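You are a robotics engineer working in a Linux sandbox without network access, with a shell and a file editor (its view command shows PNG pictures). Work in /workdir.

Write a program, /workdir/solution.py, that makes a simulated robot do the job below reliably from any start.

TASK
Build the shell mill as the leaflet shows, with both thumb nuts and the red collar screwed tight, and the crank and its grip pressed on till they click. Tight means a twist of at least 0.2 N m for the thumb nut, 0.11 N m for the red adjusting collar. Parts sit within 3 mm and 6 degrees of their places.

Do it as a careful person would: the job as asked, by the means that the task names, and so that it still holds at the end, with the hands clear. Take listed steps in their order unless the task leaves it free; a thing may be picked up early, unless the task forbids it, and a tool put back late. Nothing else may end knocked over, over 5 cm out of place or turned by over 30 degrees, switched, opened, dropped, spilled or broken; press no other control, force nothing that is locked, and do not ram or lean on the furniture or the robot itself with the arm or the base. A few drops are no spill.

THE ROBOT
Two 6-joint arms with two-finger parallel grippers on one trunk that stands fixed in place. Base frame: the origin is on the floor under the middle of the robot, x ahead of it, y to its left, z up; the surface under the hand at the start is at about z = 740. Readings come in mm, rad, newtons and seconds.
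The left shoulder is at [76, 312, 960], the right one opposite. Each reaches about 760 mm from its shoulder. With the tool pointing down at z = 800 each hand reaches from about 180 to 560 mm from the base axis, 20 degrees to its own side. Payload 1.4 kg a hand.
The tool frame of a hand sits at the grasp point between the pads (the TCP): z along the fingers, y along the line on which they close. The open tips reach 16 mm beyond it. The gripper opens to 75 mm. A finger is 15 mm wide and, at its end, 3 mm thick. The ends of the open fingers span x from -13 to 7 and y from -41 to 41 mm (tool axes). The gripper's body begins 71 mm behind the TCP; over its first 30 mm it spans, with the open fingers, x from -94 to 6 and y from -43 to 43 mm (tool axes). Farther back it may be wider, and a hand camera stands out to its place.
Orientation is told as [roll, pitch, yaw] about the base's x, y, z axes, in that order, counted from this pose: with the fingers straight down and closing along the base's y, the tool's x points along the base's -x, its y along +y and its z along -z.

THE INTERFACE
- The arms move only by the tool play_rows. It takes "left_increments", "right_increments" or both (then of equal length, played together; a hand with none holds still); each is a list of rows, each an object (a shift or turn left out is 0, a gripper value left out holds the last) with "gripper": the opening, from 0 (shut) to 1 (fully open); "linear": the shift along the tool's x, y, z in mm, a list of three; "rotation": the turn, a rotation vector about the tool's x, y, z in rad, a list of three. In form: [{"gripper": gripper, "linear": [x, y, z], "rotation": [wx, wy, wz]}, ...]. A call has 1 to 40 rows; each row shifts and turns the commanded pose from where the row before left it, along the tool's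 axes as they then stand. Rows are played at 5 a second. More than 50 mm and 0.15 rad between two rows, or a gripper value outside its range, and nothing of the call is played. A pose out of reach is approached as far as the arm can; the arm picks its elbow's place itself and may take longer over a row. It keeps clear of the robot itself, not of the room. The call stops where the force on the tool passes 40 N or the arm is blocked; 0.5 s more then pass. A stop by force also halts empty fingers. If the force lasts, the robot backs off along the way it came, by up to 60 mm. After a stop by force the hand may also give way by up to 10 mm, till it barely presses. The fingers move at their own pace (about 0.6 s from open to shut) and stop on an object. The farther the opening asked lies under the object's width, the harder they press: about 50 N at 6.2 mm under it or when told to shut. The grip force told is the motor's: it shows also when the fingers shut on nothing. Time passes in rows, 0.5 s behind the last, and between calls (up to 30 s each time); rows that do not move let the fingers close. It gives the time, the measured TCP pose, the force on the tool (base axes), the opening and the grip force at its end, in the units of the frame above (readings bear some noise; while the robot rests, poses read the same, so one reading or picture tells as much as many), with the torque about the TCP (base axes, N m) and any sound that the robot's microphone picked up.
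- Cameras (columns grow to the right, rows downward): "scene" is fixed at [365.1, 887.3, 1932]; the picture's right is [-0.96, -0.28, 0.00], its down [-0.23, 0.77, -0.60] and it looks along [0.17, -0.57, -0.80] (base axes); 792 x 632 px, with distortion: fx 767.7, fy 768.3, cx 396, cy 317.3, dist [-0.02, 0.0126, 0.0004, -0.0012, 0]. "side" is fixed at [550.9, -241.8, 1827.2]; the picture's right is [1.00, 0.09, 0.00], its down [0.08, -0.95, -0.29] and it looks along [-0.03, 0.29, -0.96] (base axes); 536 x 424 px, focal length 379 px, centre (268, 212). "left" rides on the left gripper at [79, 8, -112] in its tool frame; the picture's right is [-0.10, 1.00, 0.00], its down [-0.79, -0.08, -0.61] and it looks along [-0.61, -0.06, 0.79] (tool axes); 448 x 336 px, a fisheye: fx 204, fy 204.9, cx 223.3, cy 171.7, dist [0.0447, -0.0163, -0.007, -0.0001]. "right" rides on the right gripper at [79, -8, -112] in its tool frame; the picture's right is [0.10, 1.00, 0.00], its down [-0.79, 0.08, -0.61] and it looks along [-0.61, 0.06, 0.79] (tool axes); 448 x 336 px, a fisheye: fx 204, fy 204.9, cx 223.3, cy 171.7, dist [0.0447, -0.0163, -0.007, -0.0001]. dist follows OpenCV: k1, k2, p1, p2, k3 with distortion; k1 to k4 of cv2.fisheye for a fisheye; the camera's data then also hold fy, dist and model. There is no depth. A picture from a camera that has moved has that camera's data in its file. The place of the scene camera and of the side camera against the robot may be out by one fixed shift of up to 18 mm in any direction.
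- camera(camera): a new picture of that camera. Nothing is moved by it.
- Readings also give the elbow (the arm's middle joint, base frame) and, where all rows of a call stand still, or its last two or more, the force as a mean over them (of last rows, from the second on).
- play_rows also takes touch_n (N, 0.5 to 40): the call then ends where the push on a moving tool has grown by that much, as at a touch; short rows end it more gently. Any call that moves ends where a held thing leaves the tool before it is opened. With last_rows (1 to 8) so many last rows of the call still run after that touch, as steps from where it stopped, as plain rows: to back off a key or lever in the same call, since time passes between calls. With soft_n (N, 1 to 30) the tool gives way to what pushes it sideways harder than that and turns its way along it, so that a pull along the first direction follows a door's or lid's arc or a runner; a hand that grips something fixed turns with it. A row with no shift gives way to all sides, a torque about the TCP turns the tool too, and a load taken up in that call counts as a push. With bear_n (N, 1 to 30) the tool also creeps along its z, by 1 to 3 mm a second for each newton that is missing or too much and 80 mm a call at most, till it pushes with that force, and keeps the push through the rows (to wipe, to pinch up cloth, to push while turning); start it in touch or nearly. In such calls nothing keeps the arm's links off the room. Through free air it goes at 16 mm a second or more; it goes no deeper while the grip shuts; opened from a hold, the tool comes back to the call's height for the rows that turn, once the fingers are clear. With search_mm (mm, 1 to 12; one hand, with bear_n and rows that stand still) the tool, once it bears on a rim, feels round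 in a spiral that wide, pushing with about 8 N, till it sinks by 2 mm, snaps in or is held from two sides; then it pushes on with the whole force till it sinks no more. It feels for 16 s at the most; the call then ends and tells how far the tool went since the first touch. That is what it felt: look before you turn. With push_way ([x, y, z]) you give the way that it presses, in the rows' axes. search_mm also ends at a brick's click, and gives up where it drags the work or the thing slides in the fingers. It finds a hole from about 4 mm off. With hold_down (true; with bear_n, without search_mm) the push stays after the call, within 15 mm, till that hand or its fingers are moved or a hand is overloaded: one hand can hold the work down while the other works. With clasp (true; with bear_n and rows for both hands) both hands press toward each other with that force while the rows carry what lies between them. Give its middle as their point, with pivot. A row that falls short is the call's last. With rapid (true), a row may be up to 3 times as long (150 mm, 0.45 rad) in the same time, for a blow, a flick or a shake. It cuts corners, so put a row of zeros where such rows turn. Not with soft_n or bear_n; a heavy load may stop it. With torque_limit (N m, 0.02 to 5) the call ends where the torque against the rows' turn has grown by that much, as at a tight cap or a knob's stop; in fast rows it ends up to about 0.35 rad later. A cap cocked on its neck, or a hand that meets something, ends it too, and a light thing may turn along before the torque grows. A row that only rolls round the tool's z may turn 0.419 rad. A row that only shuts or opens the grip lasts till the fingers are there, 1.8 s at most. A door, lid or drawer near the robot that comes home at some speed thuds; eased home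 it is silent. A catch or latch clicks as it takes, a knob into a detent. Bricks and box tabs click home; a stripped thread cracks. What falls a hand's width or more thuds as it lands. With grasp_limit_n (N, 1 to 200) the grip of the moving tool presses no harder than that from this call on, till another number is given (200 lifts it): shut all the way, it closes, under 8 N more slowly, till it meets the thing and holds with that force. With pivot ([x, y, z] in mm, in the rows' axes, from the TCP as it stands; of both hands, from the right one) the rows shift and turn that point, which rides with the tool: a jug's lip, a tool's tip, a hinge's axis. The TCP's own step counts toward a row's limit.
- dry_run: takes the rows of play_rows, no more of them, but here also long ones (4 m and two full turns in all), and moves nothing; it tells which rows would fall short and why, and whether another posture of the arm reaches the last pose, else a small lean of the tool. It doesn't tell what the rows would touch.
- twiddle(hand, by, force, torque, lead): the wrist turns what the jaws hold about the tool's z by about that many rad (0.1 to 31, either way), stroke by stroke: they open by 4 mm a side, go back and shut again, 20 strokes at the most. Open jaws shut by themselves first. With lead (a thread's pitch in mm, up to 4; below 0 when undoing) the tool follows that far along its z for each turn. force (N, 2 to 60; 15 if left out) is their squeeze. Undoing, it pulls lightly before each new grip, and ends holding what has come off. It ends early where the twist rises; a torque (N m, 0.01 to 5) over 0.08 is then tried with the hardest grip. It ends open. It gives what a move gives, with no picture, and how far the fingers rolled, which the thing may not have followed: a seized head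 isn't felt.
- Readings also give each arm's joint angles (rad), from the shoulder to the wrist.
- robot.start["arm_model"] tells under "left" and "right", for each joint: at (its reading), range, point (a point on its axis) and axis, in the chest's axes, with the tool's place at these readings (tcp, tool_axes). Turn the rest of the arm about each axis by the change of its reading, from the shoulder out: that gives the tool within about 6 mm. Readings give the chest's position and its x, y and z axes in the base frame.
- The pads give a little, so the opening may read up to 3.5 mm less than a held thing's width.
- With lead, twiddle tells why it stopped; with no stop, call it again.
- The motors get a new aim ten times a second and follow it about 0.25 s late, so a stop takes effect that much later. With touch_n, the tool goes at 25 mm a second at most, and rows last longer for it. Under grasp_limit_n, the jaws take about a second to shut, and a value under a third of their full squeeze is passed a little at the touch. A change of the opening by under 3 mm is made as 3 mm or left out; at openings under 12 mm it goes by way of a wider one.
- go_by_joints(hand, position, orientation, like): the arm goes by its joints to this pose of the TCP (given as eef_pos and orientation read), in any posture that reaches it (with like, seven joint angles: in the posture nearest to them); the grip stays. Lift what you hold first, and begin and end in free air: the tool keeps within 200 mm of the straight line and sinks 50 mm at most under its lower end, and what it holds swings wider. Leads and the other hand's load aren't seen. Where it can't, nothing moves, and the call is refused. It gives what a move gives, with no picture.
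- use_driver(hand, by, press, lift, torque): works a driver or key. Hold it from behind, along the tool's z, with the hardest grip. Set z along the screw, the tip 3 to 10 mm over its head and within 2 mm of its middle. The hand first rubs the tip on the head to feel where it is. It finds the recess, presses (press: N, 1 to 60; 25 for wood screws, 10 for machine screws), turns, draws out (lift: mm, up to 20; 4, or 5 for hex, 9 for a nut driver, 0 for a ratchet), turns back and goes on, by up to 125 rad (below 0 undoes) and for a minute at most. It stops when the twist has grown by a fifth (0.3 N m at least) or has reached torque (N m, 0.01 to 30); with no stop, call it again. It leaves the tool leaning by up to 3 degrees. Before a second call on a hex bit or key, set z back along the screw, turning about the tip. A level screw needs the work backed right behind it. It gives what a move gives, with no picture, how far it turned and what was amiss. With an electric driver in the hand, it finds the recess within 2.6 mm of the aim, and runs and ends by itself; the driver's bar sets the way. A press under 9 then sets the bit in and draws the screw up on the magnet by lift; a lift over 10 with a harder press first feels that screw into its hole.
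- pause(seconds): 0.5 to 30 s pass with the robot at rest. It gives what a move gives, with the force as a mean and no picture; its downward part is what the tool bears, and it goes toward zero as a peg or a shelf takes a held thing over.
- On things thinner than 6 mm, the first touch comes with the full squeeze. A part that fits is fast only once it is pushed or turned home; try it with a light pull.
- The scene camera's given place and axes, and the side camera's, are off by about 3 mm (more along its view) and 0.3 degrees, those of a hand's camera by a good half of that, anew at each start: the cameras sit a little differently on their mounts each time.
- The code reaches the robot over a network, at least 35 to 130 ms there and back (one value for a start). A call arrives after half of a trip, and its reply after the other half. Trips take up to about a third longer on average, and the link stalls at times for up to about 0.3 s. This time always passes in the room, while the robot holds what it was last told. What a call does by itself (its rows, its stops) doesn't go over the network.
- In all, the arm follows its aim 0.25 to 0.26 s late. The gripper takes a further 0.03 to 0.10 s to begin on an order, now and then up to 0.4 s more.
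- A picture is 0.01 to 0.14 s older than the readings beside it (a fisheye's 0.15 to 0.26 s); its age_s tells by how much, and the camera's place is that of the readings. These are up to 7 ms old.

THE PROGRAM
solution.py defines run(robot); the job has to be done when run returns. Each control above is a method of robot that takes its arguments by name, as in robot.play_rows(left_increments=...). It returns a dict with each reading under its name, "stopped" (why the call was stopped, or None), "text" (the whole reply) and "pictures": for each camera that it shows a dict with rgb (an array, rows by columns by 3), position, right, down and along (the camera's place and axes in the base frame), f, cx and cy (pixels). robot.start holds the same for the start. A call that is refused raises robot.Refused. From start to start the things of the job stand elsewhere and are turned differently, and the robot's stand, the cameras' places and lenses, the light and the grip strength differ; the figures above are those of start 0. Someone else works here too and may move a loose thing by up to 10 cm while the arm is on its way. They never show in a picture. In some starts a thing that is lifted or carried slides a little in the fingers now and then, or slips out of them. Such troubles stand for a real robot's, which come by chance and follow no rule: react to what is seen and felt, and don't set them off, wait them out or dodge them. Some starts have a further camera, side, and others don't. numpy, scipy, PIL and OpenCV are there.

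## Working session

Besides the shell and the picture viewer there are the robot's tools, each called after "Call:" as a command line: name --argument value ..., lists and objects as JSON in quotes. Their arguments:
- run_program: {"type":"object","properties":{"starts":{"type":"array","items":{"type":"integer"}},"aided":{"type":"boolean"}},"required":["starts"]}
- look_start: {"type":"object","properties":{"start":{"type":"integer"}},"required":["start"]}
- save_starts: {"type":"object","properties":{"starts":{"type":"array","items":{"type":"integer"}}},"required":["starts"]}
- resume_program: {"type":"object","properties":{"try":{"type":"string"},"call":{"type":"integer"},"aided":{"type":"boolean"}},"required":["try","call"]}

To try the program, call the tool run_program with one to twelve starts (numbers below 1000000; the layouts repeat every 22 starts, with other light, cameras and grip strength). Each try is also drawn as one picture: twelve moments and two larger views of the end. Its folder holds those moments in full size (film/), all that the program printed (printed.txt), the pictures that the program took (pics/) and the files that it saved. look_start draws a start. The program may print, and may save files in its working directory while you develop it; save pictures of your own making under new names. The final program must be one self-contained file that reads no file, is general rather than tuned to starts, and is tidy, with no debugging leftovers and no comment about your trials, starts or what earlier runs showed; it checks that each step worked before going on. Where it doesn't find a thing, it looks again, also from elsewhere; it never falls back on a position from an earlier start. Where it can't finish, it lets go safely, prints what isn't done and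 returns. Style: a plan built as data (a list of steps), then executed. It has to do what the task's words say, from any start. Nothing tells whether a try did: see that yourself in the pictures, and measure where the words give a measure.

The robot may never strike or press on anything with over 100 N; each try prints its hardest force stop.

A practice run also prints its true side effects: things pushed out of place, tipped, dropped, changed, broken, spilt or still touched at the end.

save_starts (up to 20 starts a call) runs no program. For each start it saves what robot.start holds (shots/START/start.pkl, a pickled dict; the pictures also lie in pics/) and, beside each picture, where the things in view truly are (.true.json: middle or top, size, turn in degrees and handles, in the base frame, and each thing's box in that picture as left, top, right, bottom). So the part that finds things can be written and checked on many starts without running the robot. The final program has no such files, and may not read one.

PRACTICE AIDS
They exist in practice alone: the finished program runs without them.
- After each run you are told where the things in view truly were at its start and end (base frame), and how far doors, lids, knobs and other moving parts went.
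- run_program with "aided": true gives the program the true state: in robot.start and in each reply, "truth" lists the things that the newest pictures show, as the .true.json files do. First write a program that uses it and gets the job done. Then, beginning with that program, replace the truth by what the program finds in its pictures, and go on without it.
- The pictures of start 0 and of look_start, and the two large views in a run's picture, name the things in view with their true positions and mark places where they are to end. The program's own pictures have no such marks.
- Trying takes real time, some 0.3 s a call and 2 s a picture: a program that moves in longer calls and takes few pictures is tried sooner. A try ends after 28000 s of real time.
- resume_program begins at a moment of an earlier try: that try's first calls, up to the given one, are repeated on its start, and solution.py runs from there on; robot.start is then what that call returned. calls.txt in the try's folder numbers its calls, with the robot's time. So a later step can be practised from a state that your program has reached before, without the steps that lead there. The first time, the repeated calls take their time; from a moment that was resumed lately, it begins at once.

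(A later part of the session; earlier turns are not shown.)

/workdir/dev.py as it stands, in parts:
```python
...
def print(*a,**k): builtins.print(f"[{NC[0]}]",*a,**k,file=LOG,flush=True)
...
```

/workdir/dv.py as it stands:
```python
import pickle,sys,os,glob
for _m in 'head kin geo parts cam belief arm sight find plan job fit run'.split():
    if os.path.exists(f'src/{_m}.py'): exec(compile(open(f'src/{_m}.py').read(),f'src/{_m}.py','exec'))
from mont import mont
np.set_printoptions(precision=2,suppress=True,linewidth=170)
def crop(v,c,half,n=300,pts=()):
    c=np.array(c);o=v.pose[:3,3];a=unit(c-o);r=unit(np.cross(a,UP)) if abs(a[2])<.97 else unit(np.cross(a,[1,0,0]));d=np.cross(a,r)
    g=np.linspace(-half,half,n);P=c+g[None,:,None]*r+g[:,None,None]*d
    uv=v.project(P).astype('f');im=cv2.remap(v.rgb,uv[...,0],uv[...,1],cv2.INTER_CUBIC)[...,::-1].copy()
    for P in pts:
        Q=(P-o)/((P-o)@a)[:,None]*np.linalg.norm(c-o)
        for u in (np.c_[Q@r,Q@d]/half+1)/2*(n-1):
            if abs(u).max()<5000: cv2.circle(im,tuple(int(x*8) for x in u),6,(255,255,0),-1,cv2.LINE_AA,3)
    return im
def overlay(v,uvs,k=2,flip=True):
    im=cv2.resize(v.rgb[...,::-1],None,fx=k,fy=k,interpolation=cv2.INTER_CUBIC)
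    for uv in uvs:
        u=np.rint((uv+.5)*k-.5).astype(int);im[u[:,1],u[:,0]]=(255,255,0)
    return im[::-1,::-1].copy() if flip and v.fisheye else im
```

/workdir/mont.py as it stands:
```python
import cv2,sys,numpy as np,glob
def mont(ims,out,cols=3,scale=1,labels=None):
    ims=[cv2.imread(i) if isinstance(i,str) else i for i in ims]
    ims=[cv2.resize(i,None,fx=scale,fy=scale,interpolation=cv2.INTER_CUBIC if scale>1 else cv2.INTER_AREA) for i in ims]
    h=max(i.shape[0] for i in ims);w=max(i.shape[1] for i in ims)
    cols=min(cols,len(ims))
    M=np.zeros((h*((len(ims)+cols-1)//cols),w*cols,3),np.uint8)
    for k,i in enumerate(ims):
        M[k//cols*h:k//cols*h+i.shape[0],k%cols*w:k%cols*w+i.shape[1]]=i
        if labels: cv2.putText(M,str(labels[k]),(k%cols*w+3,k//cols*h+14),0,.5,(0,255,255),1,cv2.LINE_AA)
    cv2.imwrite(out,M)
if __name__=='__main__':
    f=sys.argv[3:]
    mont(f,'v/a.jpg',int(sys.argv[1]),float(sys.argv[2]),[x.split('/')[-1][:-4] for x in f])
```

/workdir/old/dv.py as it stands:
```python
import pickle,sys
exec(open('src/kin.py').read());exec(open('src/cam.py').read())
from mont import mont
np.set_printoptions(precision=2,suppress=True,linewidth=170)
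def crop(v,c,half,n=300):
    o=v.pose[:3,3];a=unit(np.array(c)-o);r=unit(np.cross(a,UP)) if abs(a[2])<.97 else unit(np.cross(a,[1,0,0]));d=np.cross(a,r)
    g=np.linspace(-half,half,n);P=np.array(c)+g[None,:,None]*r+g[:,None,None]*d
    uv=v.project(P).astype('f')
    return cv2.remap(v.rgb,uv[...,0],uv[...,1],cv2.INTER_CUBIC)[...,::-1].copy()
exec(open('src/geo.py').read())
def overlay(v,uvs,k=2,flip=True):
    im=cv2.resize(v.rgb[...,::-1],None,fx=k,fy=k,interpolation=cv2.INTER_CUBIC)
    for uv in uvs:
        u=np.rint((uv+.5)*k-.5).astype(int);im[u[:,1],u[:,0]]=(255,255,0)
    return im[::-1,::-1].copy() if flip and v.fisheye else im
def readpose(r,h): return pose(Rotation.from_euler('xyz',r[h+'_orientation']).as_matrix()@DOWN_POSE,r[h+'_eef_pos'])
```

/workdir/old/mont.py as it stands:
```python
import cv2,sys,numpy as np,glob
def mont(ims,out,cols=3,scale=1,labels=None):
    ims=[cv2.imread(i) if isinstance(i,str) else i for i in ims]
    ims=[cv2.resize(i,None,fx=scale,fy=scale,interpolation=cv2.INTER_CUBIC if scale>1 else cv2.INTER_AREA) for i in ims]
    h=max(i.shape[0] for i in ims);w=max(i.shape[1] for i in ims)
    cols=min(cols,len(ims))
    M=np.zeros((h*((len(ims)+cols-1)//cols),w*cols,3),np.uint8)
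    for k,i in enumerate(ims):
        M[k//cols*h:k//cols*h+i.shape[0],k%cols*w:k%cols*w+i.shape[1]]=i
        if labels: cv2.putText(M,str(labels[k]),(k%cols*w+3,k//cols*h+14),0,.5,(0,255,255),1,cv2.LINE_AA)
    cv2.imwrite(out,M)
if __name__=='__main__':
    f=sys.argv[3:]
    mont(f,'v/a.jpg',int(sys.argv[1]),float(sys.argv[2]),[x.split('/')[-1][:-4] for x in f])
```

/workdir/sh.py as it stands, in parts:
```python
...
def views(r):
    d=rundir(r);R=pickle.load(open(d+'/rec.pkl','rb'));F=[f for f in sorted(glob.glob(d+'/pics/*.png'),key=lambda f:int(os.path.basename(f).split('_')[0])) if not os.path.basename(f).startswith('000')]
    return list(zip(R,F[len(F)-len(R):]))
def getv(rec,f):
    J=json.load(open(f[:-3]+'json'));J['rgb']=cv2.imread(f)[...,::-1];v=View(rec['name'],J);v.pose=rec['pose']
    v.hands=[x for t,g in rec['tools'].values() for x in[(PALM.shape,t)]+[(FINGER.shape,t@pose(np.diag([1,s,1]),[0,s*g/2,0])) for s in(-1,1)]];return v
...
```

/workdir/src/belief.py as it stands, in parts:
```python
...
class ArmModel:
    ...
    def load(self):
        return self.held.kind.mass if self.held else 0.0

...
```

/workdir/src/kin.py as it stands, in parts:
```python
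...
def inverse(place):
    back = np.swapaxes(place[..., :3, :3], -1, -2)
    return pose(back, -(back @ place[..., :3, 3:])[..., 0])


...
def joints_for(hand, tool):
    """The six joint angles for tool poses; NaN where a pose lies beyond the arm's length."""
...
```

```bash
cd /workdir && cat sh.py; sed -n '733,760p' runs/028_start0/calls.txt | tr '\n' ';'; python3 sh.py 028_start0 715,736,748,753,758,770 90 400 1 "(0,58,180)"
```

```text
# sh.py run calls(a-b,c) [half] [n] [overlay] [focus]
from dv import *
import json
def rundir(r): return f'runs/{r}' if os.path.isdir(f'runs/{r}') else sorted(glob.glob(f'runs/{r}*'))[-1]
def views(r):
    d=rundir(r);R=pickle.load(open(d+'/rec.pkl','rb'));F=[f for f in sorted(glob.glob(d+'/pics/*.png'),key=lambda f:int(os.path.basename(f).split('_')[0])) if not os.path.basename(f).startswith('000')]
    return list(zip(R,F[len(F)-len(R):]))
def getv(rec,f):
    J=json.load(open(f[:-3]+'json'));J['rgb']=cv2.imread(f)[...,::-1];v=View(rec['name'],J);v.pose=rec['pose']
    v.hands=[x for t,g in rec['tools'].values() for x in[(PALM.shape,t)]+[(FINGER.shape,t@pose(np.diag([1,s,1]),[0,s*g/2,0])) for s in(-1,1)]];return v
def shape(n): return MILL.shape if n=='base' else KINDS[n.split()[-1]].shape
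if __name__=='__main__':
    a=sys.argv[1:]+[None]*5;half=float(a[2] or 35);n=int(a[3] or 220);ov=int(a[4] or 1);ims=[];lb=[]
    rg=[[int(x) for x in p.split('-')] for p in a[1].split(',')]
    for rec,f in views(a[0]):
        if not any(r[0]<=rec['call']<=r[-1] for r in rg): continue
        v=getv(rec,f);T=rec['things'];fo=a[5] or rec['focus']
        if half==0: ims.append(v.rgb[::-1,::-1,::-1].copy());lb.append(f"{rec['call']}{rec['name'][0]}");continue
        c=apply(T[fo],shape(fo).middle) if fo in T else apply(T['base'],eval(fo))
        for o in ([0,1] if ov==2 else [ov]):
            pts=[Sight(v,shape(k),p,v.hands+[(shape(j),q) for j,q in T.items() if j!=k]).points for k,p in T.items() if norm(apply(p,shape(k).middle)-c)<150] if o else []
            ims.append(crop(v,c,half,n,pts));lb.append(f"{rec['call']}{rec['name'][0]}")
    if os.path.exists('v/a.jpg'): os.remove('v/a.jpg')
    mont(ims,'v/a.jpg',1800//ims[0].shape[1],1,lb)
733 1246.4 s play_rows;734 1247.2 s play_rows;735 1250.3 s play_rows;736 1250.7 s camera;737 1254.0 s play_rows;738 1256.0 s play_rows;739 1258.1 s play_rows;740 1259.4 s play_rows;741 1260.3 s play_rows;742 1261.3 s play_rows;743 1262.3 s play_rows;744 1263.2 s play_rows;745 1264.2 s play_rows;746 1264.9 s play_rows;747 1268.3 s play_rows;748 1268.6 s camera;749 1272.5 s play_rows;750 1274.0 s play_rows;751 1275.6 s play_rows;752 1278.8 s play_rows;753 1279.1 s camera;754 1283.3 s play_rows;755 1285.0 s play_rows;756 1286.5 s play_rows;757 1289.9 s play_rows;758 1290.3 s camera;759 1293.1 s play_rows;760 1294.3 s play_rows;
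```

View /workdir/v/a.jpg

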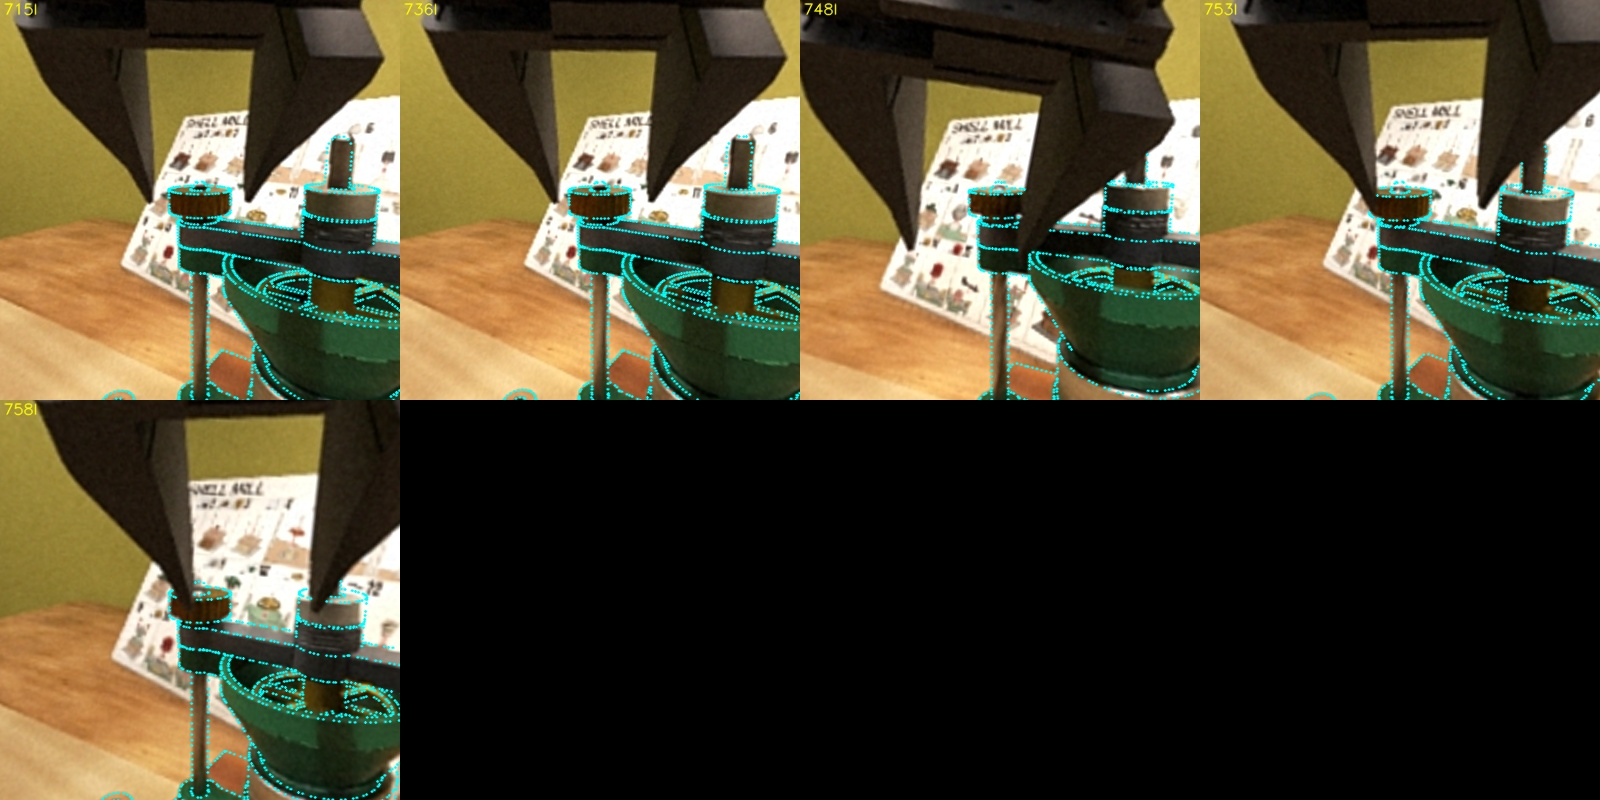

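```bash
cd /workdir && cat src/kin.py src/belief.py
```

```text
# ---------------------------------------------------------------- poses and arm kinematics

UP = np.array([0.0, 0.0, 1.0])
DEGREE = math.pi / 180
DOWN_POSE = np.diag([-1.0, 1.0, -1.0])
SIDE = {"left": 1.0, "right": -1.0}
SHOULDER = {hand: np.array([60.0, 300.0 * side, 960.0]) for hand, side in SIDE.items()}
UPPER, FORE, FORE_ANGLE = 264.0, math.hypot(245.0, 60.0), math.atan2(60.0, 245.0)
WRIST, HAND, CRANKED = 74.0, 166.3, 44.0
JOINT_LOW = np.array([-2.583, -1.536, 0.035, -1.536, 0.035, -2.059])
JOINT_HIGH = np.array([3.019, 2.059, 3.054, 1.536, 3.107, 2.059])


def norm(v):
    return np.linalg.norm(v, axis=-1)


def dot(a, b):
    return (a * b).sum(-1)


def unit(v):
    return np.asarray(v, float) / np.maximum(norm(v), 1e-12)[..., None]


def turn(vector):
    return Rotation.from_rotvec(np.array(vector, float)).as_matrix()


def turn_vector(matrix):
    return Rotation.from_matrix(matrix[..., :3, :3]).as_rotvec()


def yawed(angle):
    return turn(np.multiply.outer(angle, UP))


def pose(rotation=np.eye(3), position=(0.0, 0.0, 0.0)):
    out = np.zeros(np.broadcast_shapes(np.shape(rotation)[:-2], np.shape(position)[:-1]) + (4, 4))
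    out[..., :3, :3], out[..., :3, 3], out[..., 3, 3] = rotation, position, 1.0
    return out


def shifted(place, shift):
    return pose(place[..., :3, :3], place[..., :3, 3] + shift)


def turned(place, vector, about):
    """The pose turned by a rotation vector round a point."""
    rotation = turn(vector)
    return pose(rotation, about - rotation @ about) @ place


def inverse(place):
    back = np.swapaxes(place[..., :3, :3], -1, -2)
    return pose(back, -(back @ place[..., :3, 3:])[..., 0])


def apply(place, points):
    """Points carried by a pose; with several poses, one set of points for each."""
    origin = place[:3, 3] if place.ndim == 2 else place[..., None, :3, 3]
    return np.asarray(points, float) @ np.swapaxes(place[..., :3, :3], -1, -2) + origin


def between(start, end, count):
    """Evenly spaced poses after start, up to and with end."""
    share = np.arange(1, count + 1)[:, None] / count
    rotations = start[:3, :3] @ turn(share * turn_vector(inverse(start) @ end))
    return pose(rotations, start[:3, 3] + share * (end[:3, 3] - start[:3, 3]))


def attitude(heading, pitch):
    """Tool axes with level jaws, the fingers leaning by pitch from straight down toward heading."""
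    return yawed(heading) @ turn(np.multiply.outer(pitch, [0.0, -1.0, 0.0])) @ DOWN_POSE


def swung(first, second, angle):
    """Two square axes turned in their own plane."""
    c, s = np.cos(angle)[..., None], np.sin(angle)[..., None]
    return c * first + s * second, c * second - s * first


def joints_for(hand, tool):
    """The six joint angles for tool poses; NaN where a pose lies beyond the arm's length."""
    side, x, z = SIDE[hand], tool[..., :3, 0], tool[..., :3, 2]
    wrist = tool[..., :3, 3] - CRANKED * x - HAND * z - SHOULDER[hand]
    azimuth = np.arctan2(wrist[..., 1], wrist[..., 0])
    out, across = swung(*np.eye(3)[:2], azimuth)
    dip = np.arctan2(-z[..., 2], dot(z, out))
    r, h = dot(wrist, out) - 20.0 - WRIST * np.cos(dip), wrist[..., 2] + WRIST * np.sin(dip)
    c = (r * r + h * h - UPPER ** 2 - FORE ** 2) / (2 * UPPER * FORE)
    bend = np.arccos(np.where(abs(c) < 1, c, np.nan))
    shoulder = np.arctan2(r, h) - np.arctan2(FORE * np.sin(bend), UPPER + FORE * c)
    swing = np.arcsin(np.clip(dot(z, across), -1, 1))
    normal = swung(out, -UP, dip)[1]
    roll = np.arctan2(dot(np.cross(normal, x), z), dot(normal, x))
    return np.stack([-side * azimuth, shoulder, bend + FORE_ANGLE, dip - shoulder - bend - FORE_ANGLE + math.pi / 2,
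                     math.pi / 2 + side * swing, -side * roll], -1)


def frames_for(hand, joints):
    """A point on each joint's axis, the axes, and the tool's pose."""
    side, q = SIDE[hand], np.moveaxis(joints, -1, 0)
    out, across = swung(*np.eye(3)[:2], -side * q[0])
    points = [SHOULDER[hand] + 0.0 * out, SHOULDER[hand] + 20.0 * out]
    over, ahead = UP, out
    for angle, length, rise in ((q[1], 0.0, UPPER), (q[2] - math.pi / 2, 245.0, 60.0), (q[3], WRIST, 0.0)):
        over, ahead = swung(over, ahead, angle)
        points.append(points[-1] + length * ahead + rise * over)
    ahead, sideways = swung(ahead, across, side * (q[4] - math.pi / 2))
    sideways, back = swung(sideways, over, -side * q[5])
    axes = [0.0 * out - side * UP, across, across, across, side * over, -side * ahead]
    tool = pose(np.stack([-back, sideways, ahead], -1), points[-1] + HAND * ahead - CRANKED * back)
    return np.stack(points + points[-1:], -2), np.stack(axes, -2), tool


def tool_for(hand, joints):
    return frames_for(hand, joints)[2]


# ---------------------------------------------------------------- what is believed, and how surely

class Belief:
    """One Kalman filter over the errors of the arms, the cameras and the parts."""

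    def __init__(self):
        self.cov, self.members = np.zeros((0, 0)), []

    def enrol(self, member, doubt):
        self.members.append(member)
        self.cov = block_diag(self.cov, np.diag(np.square(doubt)))
        return slice(len(self.cov) - len(doubt), len(self.cov))

    def widen(self, slot, columns):
        """Columns over one member's errors, as columns over all errors."""
        out = np.zeros((len(columns), len(self.cov)))
        out[:, slot] = columns
        return out

    def nudge(self, change):
        for member in self.members:
            if change[member.slot].any():
                member.nudge(change[member.slot])

    def loosen(self, slot, doubt, keep=1.0):
        """Keeps a share of some errors and adds new ones: spreads, or a matrix with one column for each cause."""
        doubt = np.diag(doubt) if np.ndim(doubt) == 1 else doubt
        self.cov[slot] *= keep
        self.cov[:, slot] *= keep
        self.cov[slot, slot] += doubt @ doubt.T

    def recast(self, slot, link):
        """Replaces some errors by a linear mix of all errors."""
        self.cov[slot] = link @ self.cov
        self.cov[:, slot] = self.cov @ link.T

    def fuse(self, link, weight, pull):
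        """Takes in a measurement of link @ errors, given in information form."""
        shared = self.cov @ link.T
        gain = shared @ np.linalg.inv(np.eye(len(link)) + weight @ link @ shared)
        self.cov -= gain @ weight @ shared.T
        self.cov = (self.cov + self.cov.T) / 2
        self.nudge(gain @ pull)

    def measure(self, link, misses, doubt):
        weight = np.diag(1 / np.square(doubt))
        self.fuse(link, weight, weight @ misses)


def spin(axes, origin, point):
    """Columns of (turn, shift of the point) for turns round axes through an origin."""
    return np.hstack([axes, np.cross(axes, point - origin)]).T


def slide(axes):
    return np.hstack([np.zeros_like(axes), axes]).T


def spreads(tilt=0.0, yaw=0.0, level=0.0, height=0.0):
    """Doubts in degrees and millimetres, as spreads of a turn and a shift."""
    return np.array([tilt * DEGREE, tilt * DEGREE, yaw * DEGREE, level, level, height])


class Body:
    """A rigid thing; its pose is kept in the frame of the hand that holds it, or else in the base frame."""

    def __init__(self, belief, name, kind, place=None):
        self.belief, self.name, self.kind = belief, name, kind
        self.shape = kind.shape if kind else None
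        self.pivot = self.shape.middle if kind else np.zeros(3)
        self.local, self.holder, self.score, self.last_seen = place, None, 1.0, None
        self.fitted = self.clicked = False
        self.slot = belief.enrol(self, np.zeros(6))

    @property
    def known(self):
        return self.local is not None

    @property
    def still(self):
        return not self.holder and not self.fitted

    @property
    def pose(self):
        return self.holder.tool @ self.local if self.holder else self.local

    @property
    def middle(self):
        return apply(self.pose, self.pivot)

    def nudge(self, change):
        if self.known:
            self.local = shifted(turned(self.local, change[:3], apply(self.local, self.pivot)), change[3:])

    def motion(self, point):
        """How the body's turn and the place of a point on it follow from the errors."""
        axes = self.holder.tool[:3, :3].T if self.holder else np.eye(3)
        own = self.belief.widen(self.slot, np.hstack([spin(axes, self.middle, point), slide(axes)]))
        return own + self.holder.motion(point) if self.holder else own

    def doubt(self, keep=1.0, **doubts):
        """Adds doubt about the pose of a body at rest, which tilts about its origin."""
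        causes = np.hstack([spin(np.eye(3), self.pose[:3, 3], self.middle), slide(np.eye(3))]) if self.known else np.eye(6)
        self.belief.loosen(self.slot, causes * spreads(**doubts), keep)

    def put(self, place, **doubts):
        """Forgets what was believed and starts from this pose in the base frame (None: not known)."""
        self.last_seen = self.middle if self.known else self.last_seen
        self.local, self.holder, self.fitted = place, None, self.fitted and place is not None
        self.doubt(keep=0.0, **doubts)

    def hand_to(self, holder):
        """From now on the body rides with this arm, or with None stays where it is."""
        place, link = self.pose, self.motion(self.middle)
        if holder:
            back = holder.tool[:3, :3].T
            place, link = inverse(holder.tool) @ place, block_diag(back, back) @ (link - holder.motion(self.middle))
        self.belief.recast(self.slot, link)
        self.local, self.holder = place, holder


# How an arm differs from its readings: each error's expected values and spreads (rad, mm, rad per N m).
ARM_ERRORS = {
    "offset": ([0] * 6, [0.015, 0.012, 0.008, 0.065, 0.02, 0.025]),
    "gain": ([0] * 6, [0.004] * 6),
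    "sag": ([0, 6e-4, 3e-4, 6e-3, 7e-3, 0], [0, 6e-4, 6e-4, 6e-3, 6e-3, 6e-3]),
    "lash": ([0.0027, 0, 0, 0, 0, 0], [0.001, 0, 0, 5e-4, 0.001, 0.001]),
    "play": ([0] * 6, [0.0012, 0.001, 0.001, 0.002, 0.002, 0.002]),
    "stand": ([0, 0, 0], [22.0, 16.0, 8.0]),
    "lean": ([0, -0.013], [0.005, 0.006]),
    "tip": ([1.8, 0, -1.8], [1.5] * 3),
    "lens turn": ([0] * 3, [0.004] * 3),
    "lens shift": ([0] * 3, [1.8] * 3),
}
MID_JOINTS = np.array([0.4, 0.5, 1.7, 0.4, 1.57, 0.0])
LINK_MASSES = np.array([0.0, 1.3, 1.0, 0.45, 0.4, 0.7])


def gravity_torques(hand, joints, load):
    """What the links' weight and a load (kg) at the TCP put on each joint, in N m."""
    points, axes, tool = frames_for(hand, joints)
    hand_points = apply(tool, [[-CRANKED, 0, -150], [-CRANKED, 0, -80], [0, 0, 5]])
    centres = np.concatenate([(points[..., :4, :] + points[..., 1:5, :]) / 2, hand_points], -2)
    borne = np.triu(np.tile(np.append(LINK_MASSES, load), (6, 1)))
    moments = borne @ centres - borne.sum(1)[:, None] * points
    return dot(np.cross(moments, -9.81e-3 * UP), axes)


class ArmModel:
    """Turns an arm's readings into the true pose of its hand and camera."""

    def __init__(self, belief, name, reading, mount):
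        self.belief, self.name, self.mount = belief, name, mount
        self.values, doubt = (np.concatenate(column).astype(float) for column in zip(*ARM_ERRORS.values()))
        ends = np.cumsum([len(values) for values, _ in ARM_ERRORS.values()])
        self.error = dict(zip(ARM_ERRORS, np.split(self.values, ends)))
        self.slot = belief.enrol(self, doubt)
        play_end = self.slot.start + ends[list(ARM_ERRORS).index("play")]
        self.play_slot = slice(play_end - 6, play_end)
        self.motors, self.slack, self.held = joints_for(name, reading), np.zeros(6), None
        self.refresh()

    @property
    def load(self):
        return self.held.kind.mass if self.held else 0.0

    def factors(self, motors, slack):
        """What the first five errors are multiplied by, joint by joint."""
        return np.broadcast_arrays(1.0, motors - MID_JOINTS, gravity_torques(self.name, motors, self.load), slack, 1.0)

    def bend(self, motors, slack):
        """How far the links stand from where the motors are read."""
        return sum(factor * values for factor, values in zip(self.factors(motors, slack), self.error.values()))

    def refresh(self):
        self.base = shifted(turned(pose(), [*self.error["lean"], 0], SHOULDER[self.name]), self.error["stand"])
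        self.joints = self.motors + self.bend(self.motors, self.slack)
        self.points, self.axes, self.tool = self.frames(self.joints)
        self.camera = self.tool @ self.mount @ pose(turn(self.error["lens turn"]), self.error["lens shift"])

    def frames(self, joints):
        points, axes, tool = frames_for(self.name, joints)
        return apply(self.base, points), axes @ self.base[:3, :3].T, self.base @ tool @ pose(position=self.error["tip"])

    def joints_at(self, tool):
        return joints_for(self.name, inverse(self.base) @ tool @ pose(position=-self.error["tip"]))

    def nudge(self, change):
        self.values += change
        self.refresh()

    def motion(self, point, lens=False):
        """How the hand's turn and the place of a point on it (or on its camera) follow from the errors."""
        joints, eye = spin(self.axes, self.points, point), self.camera[:3, :3].T * lens
        columns = [joints * factor for factor in self.factors(self.motors, self.slack)]
        columns += [slide(np.eye(3)), spin(np.eye(3)[:2], SHOULDER[self.name], point), slide(self.tool[:3, :3].T),
                    spin(eye, self.camera[:3, 3], point), slide(eye)]
        return self.belief.widen(self.slot, np.hstack(columns))

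    def unsettle(self, about):
        """Allows for a small slide of the board, and a small turn of it about a point."""
        causes = {name: np.zeros((len(values), 3)) for name, values in self.error.items()}
        causes["offset"][0, 2] = -0.005 * SIDE[self.name]
        causes["stand"][:] = np.column_stack([*np.eye(3)[:2], np.cross(0.005 * UP, SHOULDER[self.name] - about)])
        self.belief.loosen(self.slot, np.vstack(list(causes.values())))

    def slack_along(self, path):
        """Which side of its backlash each link lies on, as the motors go through these angles."""
        slack = [self.slack]
        for step in np.diff(np.vstack([self.motors, path]), axis=0):
            slack.append(np.clip(slack[-1] - step / 0.003, -1, 1))
        return np.array(slack[1:])

    def moved(self, path):
        """Takes note that the motors went through these angles."""
        keep = math.exp(-norm(np.diff(np.vstack([self.motors, path]), axis=0)).sum() / 0.6)
        self.motors, self.slack = path[-1], self.slack_along(path)[-1]
        self.error["play"] *= keep
        self.belief.loosen(self.play_slot, np.array(ARM_ERRORS["play"][1]) * math.sqrt(1 - keep ** 2), keep)
        self.refresh()
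```

```bash
cd /workdir && cat > /tmp/a.py <<'E'
from dv import *
T=pickle.load(open('runs/028_start0/trace.pkl','rb'))
np.set_printoptions(precision=3,suppress=True,linewidth=200)
for t in T:
    if 710<t[-1]<775: print(t[-1],t[0],'aim-mot',t[3],'short',t[4],'tool',(t[7]@t[4]))
E
PYTHONPATH=. python3 /tmp/a.py; sed -n '/^\[36[0-9]\]/,/^\[378\]/p' runs/028_start7/log.txt | cut -c1-200; sed -n '/^\[92[0-9]\]/,/^\[945\]/p' runs/028_start4/log.txt | cut -c1-200
```

```text
[362]   track 0.64 slid 0.1 0.1
[362]   gate miss [-1.63  1.88  3.79] [ 0.77  0.52 -0.15]
[366]   track 0.65 slid 0.1 0.1
[366]   gate miss [-1.17  1.26  3.87] [ 0.41  0.41 -0.18]
[367]   sink [ 0.37  0.08 -3.65] [ 0.18  0.17 -0.05]
[375]   sink [ 0.51 -0.62 -0.01] [-0.16 -0.18 -0.15]
[375]   lowered [ 0.51 -0.62 67.99] short 0.0
[376] TEXT left hand out of reach, approached as far as the arm can: row 1 (row 1: the arm can't take that pose from this posture; short by 0.0 mm and 0.07 rad)
[376] Setback: left hand out of reach, approached as far as the arm can: row 1 (row 1: the arm can't take that pose from this posture; short by 0.0 mm and 0.07 rad)
[376]    at perform lower leave let_go glide arrive follow play play
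[376] CHECKPOINT f376 t 604.7 cpu 49
[378] Setback: the left arm finds no clear way
[923]   hover 0.59
[925]   hover 0.58
[926]   grasp miss [-0.15 -0.02 -0.17]
[927]   gap 21.0 22 57.2
[928]   press 14 False [ -0.79  -0.15 196.98]
[929]   press 24 False [ -0.69  -0.24 196.59]
[930] STOPPED stopped in row 8 (left hand): the arm was blocked; the commanded pose is now the measured one
[930] TEXT heard: snap
[930]   press 34.0 True [  0.26  -1.71 194.16]
[934]   track 0.57 slid 1.0 1.3
[934]   swing 1.3 [  0.12  -0.48 195.6 ]
[937]   track 0.62 slid 0.5 0.3
[937]   swing 0.8 [  0.57  -0.35 195.51]
[938] TEXT left hand out of reach, approached as far as the arm can: row 1 (row 1: the arm can't take that pose from this posture; short by 0.0 mm and 0.087 rad)
[938] Setback: left hand out of reach, approached as far as the arm can: row 1 (row 1: the arm can't take that pose from this posture; short by 0.0 mm and 0.087 rad)
[938]    at perform press __exit__ holding leave let_go glide arrive follow play play
[938] CHECKPOINT f938 t 1591.8 cpu 66
[952]   on mill [0.68 0.67 0.32 0.15 0.15]
[952]   found [  0.42  -0.54 196.66] [ 0.73 -0.71  0.81] True
[952]   route crank cost 3.5 n 1 checked 1
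[952]   move left (0, 0, 13.8) from [  1. -36. 207.] h-29 p40 to [  0.  -1. 197.] h-29 p40 short 0.0 cpu 0.2
[956]   hover 0.68
[958]   hover 0.58
[959]   grasp miss [-0.05  0.16  0.76]
[960]   gap 20.6 22 57.2
[963]   track 0.64 slid 0.8 0.6
[963]   swing 0.6 [  0.73  -0.27 196.51]
[966]   seated [  0.54  -0.48 196.69] [ 0.7  -1.54  0.55] 0.65
[967] CHECKPOINT 17 t 1645.7 cpu 67
[970]   confirm brush 0.52
[970]   route brush cost 4.6 n 1 checked 2
[970]   move left (0, 0, 40) from [-15. 372.  45.] h10 p60 to [-73. -74.   8.] h10 p60 short 0.0 cpu 2.3
[973]   hover 0.61
[975]   hover 0.73
[976]   grasp miss [ 0.19  0.16 -0.96]
[977]   gap 12.4 12 56.9
[979]   track 0.36 slid 0.3 0.4
[983]   track 0.50 slid 0.2 0.4
[986]   track 0.46 slid 0.4 0.2
[986]   gate miss [-0.71  1.36  6.28] [0.43 0.17 0.33]
[990]   track 0.42 slid 0.4 0.2
[990]   gate miss [-0.88  1.04  7.45] [0.39 0.33 0.18]
[994]   track 0.52 slid 0.1 0.2
[994]   gate miss [-1.27  2.84  4.68] [0.65 0.06 0.11]
[998]   track 0.45 slid 0.5 0.1
[998]   gate miss [0.65 0.5  6.01] [-0.19 -0.38  0.08]
[999]   sink [ 1.62 -1.05  6.12] [-0.32 -0.31  0.01]
[1000]   bore [-0.59 -0.34  2.82]
[1001]   sink [ 0.32 -0.33  1.41] [-0.07 -0.21 -0.19]
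[1002]   sink [ 0.52 -0.62  0.87] [-0.31 -0.23 -0.03]
[1002]   lowered [-72.48 -74.63   8.87] short 0.0
[1005]   seated [-72.91 -74.92   8.63] [ 0.15 -0.05  0.  ] 0.74
[1006] CHECKPOINT 18 t 1705.3 cpu 72
[1009]   confirm grip 0.44
[1009]   route grip cost 4.0 n 1 checked 2
[1009]   move right (0, 0, 23) from [-159. -113.   17.] h35 p45 to [  0. -74. 205.] h30 p45 short 0.0 cpu 0.7
[1012]   hover 0.52
[1014]   hover 0.44
[1015]   grasp miss [-1.2  -0.82 -0.87]
[1016]   grasp miss [0.02 1.24 0.84]
[1017]   gap 25.8 27.4 56.5
[1019]   track 0.53 slid 0.3 0.4
[1024]   track 0.56 slid 0.2 0.3
[1024]   guide 0.70 [  0.16  -0.63 196.59]
[1027]   track 0.52 slid 0.2 0.2
[1027]   guide 0.67 [  0.1   -0.58 196.65]
[1027]   gate miss [-0.42  0.57  5.77] [ 0.18 -0.06  0.19]
[1028]   sink [1.03 0.24 4.64] [ 0.07 -0.36  0.02]
[1029]   bore [-6.2  -0.66 -7.45]
[1030]   sink [-1.99 -0.31 -4.46] [-0.26  0.63  0.31]
[1031]   sink [-0.16 -0.71 -0.41] [-0.15  0.12  0.03]
[1031]   lowered [ -0.16 -74.21 204.59] short 0.0
[1034]   seated [ -0.74 -73.97 203.23] [ 0.3   0.32 -0.  ] 0.58
[1035]   route grip cost 4.6 n 1 checked 1
[1035]   move right (0, 0, 23) from [ -1. -74. 220.] h70 p50 to [ -1. -74. 203.] h70 p50 short 0.0 cpu 0.1
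[1038]   hover 0.61
[1040]   hover 0.53
[1041]   grasp miss [ 0.46 -0.1   0.35]
[1042]   gap 26.0 27.4 57.2
[1043]   press 14 False [ -1.46 -74.5  203.24]
[1044] TEXT heard: snap
[1044]   press 24 True [ -2.38 -74.88 201.72]
[1047]   track 0.50 slid 0.7 0.3
[1047]   swing -2.3 [ -2.55 -74.47 202.16]
[1050]   track 0.52 slid 0.2 0.1
[1050]   swing -0.1 [  0.37 -74.83 201.78]
[1053]   seated [  0.01 -73.96 202.08] [ 0.25 -0.72 -0.  ] 0.61
[1056] CHECKPOINT end t 1785.4 cpu 75Traceback (most recent call last):
  File "/tmp/a.py", line 1, in <module>
    from dv import *
  File "/workdir/dv.py", line 3, in <module>
    if os.path.exists(f'src/{_m}.py'): exec(compile(open(f'src/{_m}.py').read(),f'src/{_m}.py','exec'))
                                       ~~~~^^^^^^^^^^^^^^^^^^^^^^^^^^^^^^^^^^^^^^^^^^^^^^^^^^^^^^^^^^^^
  File "src/head.py", line 10, in <module>
    import cv2
ModuleNotFoundError: No module named 'cv2'
```

```bash
cd /workdir && cp /tmp/a.py a0.py && python3 a0.py; cat > a1.py <<'E'
from dv import *
import sys
T=pickle.load(open(f'runs/{sys.argv[1]}/trace.pkl','rb'))
np.set_printoptions(precision=3,suppress=True,linewidth=200)
for t in T:
    if int(sys.argv[2])<=t[-1]<=int(sys.argv[3]): print(t[-1],t[0],t[1],'aim-mot',t[3],'short',t[4],'tool',(t[7]@t[4])[3:].round(1))
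E
python3 a1.py 028_start7 345 380; sed -n '360,380p' runs/028_start7/calls.txt | tr '\n' ';';  sed -n '/CHECKPOINT 6/,/^\[367\]/p' runs/028_start7/log.txt | cut -c1-200
```

```text
711 left aim-mot [-0.004  0.015  0.004 -0.004 -0.009 -0.006] short [-0.002 -0.001 -0.001  0.007 -0.001 -0.002] tool [ 0.002  0.005  0.    -0.784  1.336 -0.329]
713 left aim-mot [-0.005  0.013  0.011 -0.011 -0.001 -0.006] short [-0.003 -0.003  0.006 -0.002 -0.002 -0.002] tool [ 0.     0.001  0.    -0.696  1.604 -0.752]
714 left aim-mot [ 0.005  0.025 -0.026  0.022  0.007  0.009] short [-0.001  0.007 -0.011  0.005 -0.002  0.003] tool [-0.003  0.001  0.002  0.899 -0.548 -0.95 ]
735 left aim-mot [ 0.005  0.019 -0.016  0.02   0.008  0.01 ] short [-0.     0.001 -0.     0.004 -0.     0.003] tool [-0.     0.003  0.002 -0.582  0.284 -0.85 ]
747 left aim-mot [-0.01   0.009 -0.017 -0.1    0.046  0.034] short [-0.015 -0.009 -0.001 -0.118  0.038  0.027] tool [-0.051 -0.139  0.048 27.132  0.08  17.696]
752 left aim-mot [-0.018  0.034 -0.017  0.004  0.047  0.008] short [-0.024  0.016 -0.002 -0.013  0.038  0.   ] tool [ 0.029 -0.017  0.041  8.244 17.003 -3.222]
757 left aim-mot [-0.047  0.058 -0.014 -0.034  0.099  0.021] short [-0.052  0.04   0.002 -0.051  0.09   0.013] tool [ 0.055 -0.054  0.102 21.639 36.259 -9.678]
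770 left aim-mot [ 0.004 -0.014  0.004  0.022  0.006  0.007] short [-0.001 -0.    -0.001  0.005  0.002  0.002] tool [ 0.001  0.004  0.003 -0.485  0.953 -0.3  ]
773 left aim-mot [ 0.002  0.013  0.008 -0.009 -0.003  0.006] short [ 0.005 -0.001  0.005 -0.005 -0.008 -0.001] tool [-0.006 -0.004 -0.009  0.809 -3.313 -0.404]
348 left housing aim-mot [ 0.    -0.037  0.005 -0.06   0.023  0.001] short [-0.    -0.003  0.002 -0.023  0.003  0.001] tool [ 2.5 -1.8  4.9]
352 left housing aim-mot [ 0.    -0.037  0.004 -0.057  0.017 -0.004] short [ 0.    -0.004  0.001 -0.017 -0.     0.003] tool [ 1.6 -2.2  4.7]
356 left housing aim-mot [ 0.001 -0.036  0.004 -0.061  0.013 -0.005] short [ 0.001 -0.001  0.002 -0.019  0.     0.002] tool [ 1.4 -2.5  2.9]
360 left housing aim-mot [ 0.002 -0.035  0.003 -0.056  0.021  0.   ] short [-0.001  0.     0.001 -0.012  0.001  0.002] tool [ 1.5 -0.9  1.5]
364 left housing aim-mot [ 0.005 -0.026 -0.007 -0.046  0.017  0.002] short [ 0.004  0.004 -0.008  0.     0.004  0.003] tool [-0.6 -2.5  1.3]
377 right None aim-mot [-0.005 -0.006  0.004  0.009  0.009  0.006] short [-0.     0.003 -0.004  0.001  0.001 -0.001] tool [ 0.6 -0.6  0.3]
360 587.8 s play_rows;361 588.2 s camera;362 588.5 s camera;363 589.5 s play_rows;364 590.7 s play_rows;365 591.1 s camera;366 591.5 s camera;367 593.5 s play_rows;368 594.7 s play_rows;369 595.9 s play_rows;370 597.0 s play_rows;371 598.2 s play_rows;372 599.4 s play_rows;373 600.5 s play_rows;374 601.7 s play_rows;375 602.9 s play_rows;376 604.7 s play_rows;377 608.1 s play_rows;378 608.9 s play_rows;379 609.8 s play_rows;380 610.6 s play_rows;[318] CHECKPOINT 6 t 530.8 cpu 47
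[321]   confirm housing 0.62
[321]   route housing cost 4.9 n 1 checked 2
[321]   move left (0, 0, 21) from [-140.  460.   12.] h87 p53 to [ 0.  0. 68.] h0 p65 short 0.0 cpu 0.6
[324]   hover 0.59
[326]   hover 0.72
[327]   grasp miss [ 1.48  0.47 -0.55]
[328]   gap 59.8 60 51.2
[330]   track 0.66 slid 0.6 1.3
[335]   track 0.65 slid 0.2 0.5
[338]   track 0.61 slid 0.2 0.4
[338]   gate miss [-10.21   6.89   0.66] [ 2.28  2.62 -0.63]
[342]   track 0.60 slid 0.2 0.2
[342]   gate miss [-3.    0.58 -0.65] [ 0.6   1.09 -0.5 ]
[346]   track 0.62 slid 0.2 0.1
[346]   gate miss [-3.21  2.86  0.84] [ 0.99  0.94 -0.23]
[350]   track 0.62 slid 0.0 0.1
[350]   gate miss [-3.21  3.    0.65] [ 1.15  1.13 -0.21]
[354]   track 0.64 slid 0.1 0.1
[354]   gate miss [-2.4   2.81  1.04] [ 1.11  0.75 -0.15]
[358]   track 0.64 slid 0.1 0.1
[358]   gate miss [-2.39  2.84  2.46] [ 0.99  0.83 -0.1 ]
[362]   track 0.64 slid 0.1 0.1
[362]   gate miss [-1.63  1.88  3.79] [ 0.77  0.52 -0.15]
[366]   track 0.65 slid 0.1 0.1
[366]   gate miss [-1.17  1.26  3.87] [ 0.41  0.41 -0.18]
[367]   sink [ 0.37  0.08 -3.65] [ 0.18  0.17 -0.05]
```

```bash
cd /workdir && python3 a1.py 028_start7 318 345; cat off.py; cat > a2.py <<'E'
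from sh import *
np.set_printoptions(precision=3,suppress=True,linewidth=200)
r=sys.argv[1];S=pickle.load(open(f'runs/{r}/ck_end.pkl','rb'))
for rec,f in views(r):
    if int(sys.argv[2])<=rec['call']<=int(sys.argv[3]):
        v=getv(rec,f);h=rec['name'];print(rec['call'],h,joints_for(h,v.told@inverse(S['arms'][h]['mount'])))
E
python3 a2.py 028_start7 325 380; python3 a2.py 028_start4 920 940; python3 a2.py 028_start0 710 760; python3 -c "
import pickle;S=pickle.load(open('shots/0/start.pkl','rb'));print([j['range'] for j in S['arm_model']['left']['joints']] if 'joints' in S['arm_model']['left'] else S['arm_model']['left'])"
```

```text
318 left None aim-mot [-0.    -0.01   0.009  0.011 -0.005 -0.004] short [ 0.005  0.001  0.    -0.     0.007  0.003] tool [ 0.2 -0.2 -0.4]
319 right None aim-mot [-0.005 -0.006 -0.016  0.014 -0.011 -0.005] short [-0.     0.004 -0.005  0.007 -0.001  0.   ] tool [-0.4  0.3 -0. ]
320 left None aim-mot [ 0.008  0.012 -0.003 -0.01   0.012 -0.007] short [ 0.004 -0.001  0.005 -0.003  0.005 -0.   ] tool [-0.8 -0.7 -0.7]
323 left None aim-mot [ 0.005  0.011  0.01  -0.015  0.009  0.002] short [ 0.    -0.     0.002 -0.007 -0.002 -0.004] tool [ 0.4 -0.4 -0.7]
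325 left None aim-mot [-0.004  0.006  0.007 -0.004 -0.01  -0.005] short [ 0.    -0.005 -0.     0.005  0.001  0.002] tool [ 0.1 -0.   1.9]
327 left None aim-mot [-0.002  0.01  -0.005 -0.     0.008  0.002] short [ 0.002 -0.001  0.     0.008  0.    -0.003] tool [-1.5 -0.5  0.6]
329 left housing aim-mot [-0.    -0.032 -0.011  0.014  0.012  0.001] short [-0.001 -0.012 -0.005  0.002  0.007  0.001] tool [3.7 0.8 5.8]
331 left housing aim-mot [-0.006  0.006 -0.038 -0.045  0.008 -0.011] short [-0.001 -0.004 -0.027 -0.023  0.014 -0.004] tool [ 5.9 -2.5 17.6]
333 right None aim-mot [ 0.004  0.014 -0.001 -0.014 -0.013 -0.005] short [ 0.    -0.003  0.011 -0.001 -0.002 -0.   ] tool [-2.1  0.5 -2.2]
336 left housing aim-mot [ 0.001 -0.018  0.004 -0.088  0.021  0.007] short [-0.004  0.01  -0.002 -0.062  0.006  0.001] tool [ 8.9 -4.5  4.8]
340 left housing aim-mot [-0.006 -0.031 -0.006 -0.034  0.022  0.001] short [-0.002  0.    -0.012 -0.004  0.006 -0.001] tool [ 2.7 -0.   5.8]
344 left housing aim-mot [-0.001 -0.026 -0.003 -0.052  0.023 -0.006] short [-0.001  0.001 -0.007 -0.018  0.005 -0.001] tool [ 3.4 -1.5  5.2]
from dv import *
import builtins
_d=open('dev.py').read().replace("LOG=open('log.txt','w')","LOG=sys.stdout")
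exec(compile(_d,'dev.py','exec'))
class Fake:
    Refused=Exception
    start=pickle.load(open('shots/0/start.pkl','rb'))
def rundir(r): return f'runs/{r}' if os.path.isdir(f'runs/{r}') else sorted(glob.glob(f'runs/{r}*'))[-1]
def world(r,tag,cls=None):
    S=pickle.load(open(f'{rundir(r)}/ck_{tag}.pkl','rb'));names=[b['name'] for b in S['bodies']];names=names[names.index('board')+1:]
    return begin(Fake(),cls or Fitter,names,f'{rundir(r)}/ck_{tag}.pkl')
326 left [0.151 0.666 1.928 0.692 2.471 1.684]
330 left [0.148 0.616 1.913 0.769 2.466 1.691]
334 left [0.829 0.887 0.848 0.506 2.262 0.396]
335 right [ 0.03   0.722  1.085  0.593  1.038 -0.475]
337 left [0.837 0.871 0.939 0.436 2.28  0.401]
338 right [ 0.03   0.722  1.085  0.593  1.038 -0.475]
341 left [0.833 0.884 0.946 0.375 2.287 0.402]
342 right [ 0.03   0.723  1.084  0.593  1.037 -0.475]
345 left [0.835 0.881 0.946 0.383 2.294 0.402]
346 right [ 0.031  0.723  1.083  0.593  1.037 -0.475]
349 left [0.837 0.886 0.935 0.393 2.295 0.403]
350 right [ 0.031  0.724  1.082  0.593  1.037 -0.475]
353 left [0.838 0.886 0.94  0.383 2.299 0.401]
354 right [ 0.031  0.724  1.082  0.593  1.037 -0.475]
357 left [0.837 0.885 0.935 0.388 2.299 0.404]
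358 right [ 0.031  0.724  1.082  0.593  1.037 -0.475]
361 left [0.839 0.885 0.934 0.382 2.301 0.404]
362 right [ 0.031  0.725  1.081  0.593  1.037 -0.476]
365 left [0.837 0.883 0.939 0.374 2.3   0.406]
366 right [ 0.031  0.725  1.081  0.593  1.036 -0.476]
923 left [ 0.412  0.562  1.162  0.631  1.257 -0.338]
925 left [ 0.413  0.563  1.25   0.551  1.267 -0.332]
933 left [ 0.411  0.56   1.291  0.508  1.263 -0.337]
934 right [0.508 0.393 1.536 0.106 1.919 0.214]
936 left [ 0.407  0.564  1.284  0.516  1.253 -0.352]
937 right [0.508 0.393 1.535 0.106 1.919 0.214]
710 left [ 0.354  0.5    1.501  0.371  1.548 -0.009]
712 left [ 0.349  0.513  1.531  0.324  1.544 -0.01 ]
715 left [0.52  0.837 0.945 0.979 2.306 0.905]
736 left [0.52  0.844 0.935 0.978 2.306 0.906]
748 left [0.534 0.853 0.937 1.1   2.268 0.883]
753 left [0.543 0.829 0.941 0.991 2.268 0.91 ]
758 left [0.572 0.806 0.937 1.031 2.218 0.899]
{'at': [-0.64071, 0.09041, 0.0, 1.57324, 1.46712, 1.58773, -0.63478], 'range': [[-2.58309, 3.01942], [-1.53589, 2.05949], [0.0, 0.0], [0.03491, 3.05433], [-1.53589, 1.53589], [0.03491, 3.10669], [-2.05949, 2.05949]], 'point': [[60.0, 300.0, -40.9], [76.0, 311.9, 0.0], [76.0, 311.9, 0.0], [95.2, 326.2, 262.9], [295.2, 475.3, 299.9], [327.5, 499.5, 226.4], [295.8, 476.6, 190.6]], 'axis': [[0.0, 0.0, -1.0], [-0.5978, 0.8017, 0.0], [0.0, 0.0, 0.0], [-0.5978, 0.8017, 0.0], [-0.5978, 0.8017, 0.0], [0.8016, 0.5977, 0.0108], [0.0014, -0.0201, 0.9998]], 'slides': [False, False, False, False, False, False, False], 'tcp': [251.6, 478.9, 59.7], 'tool_axes': [[-1.0, -0.006, 0.0013], [-0.006, 0.9998, 0.0201], [-0.0014, 0.0201, -0.9998]]}
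```

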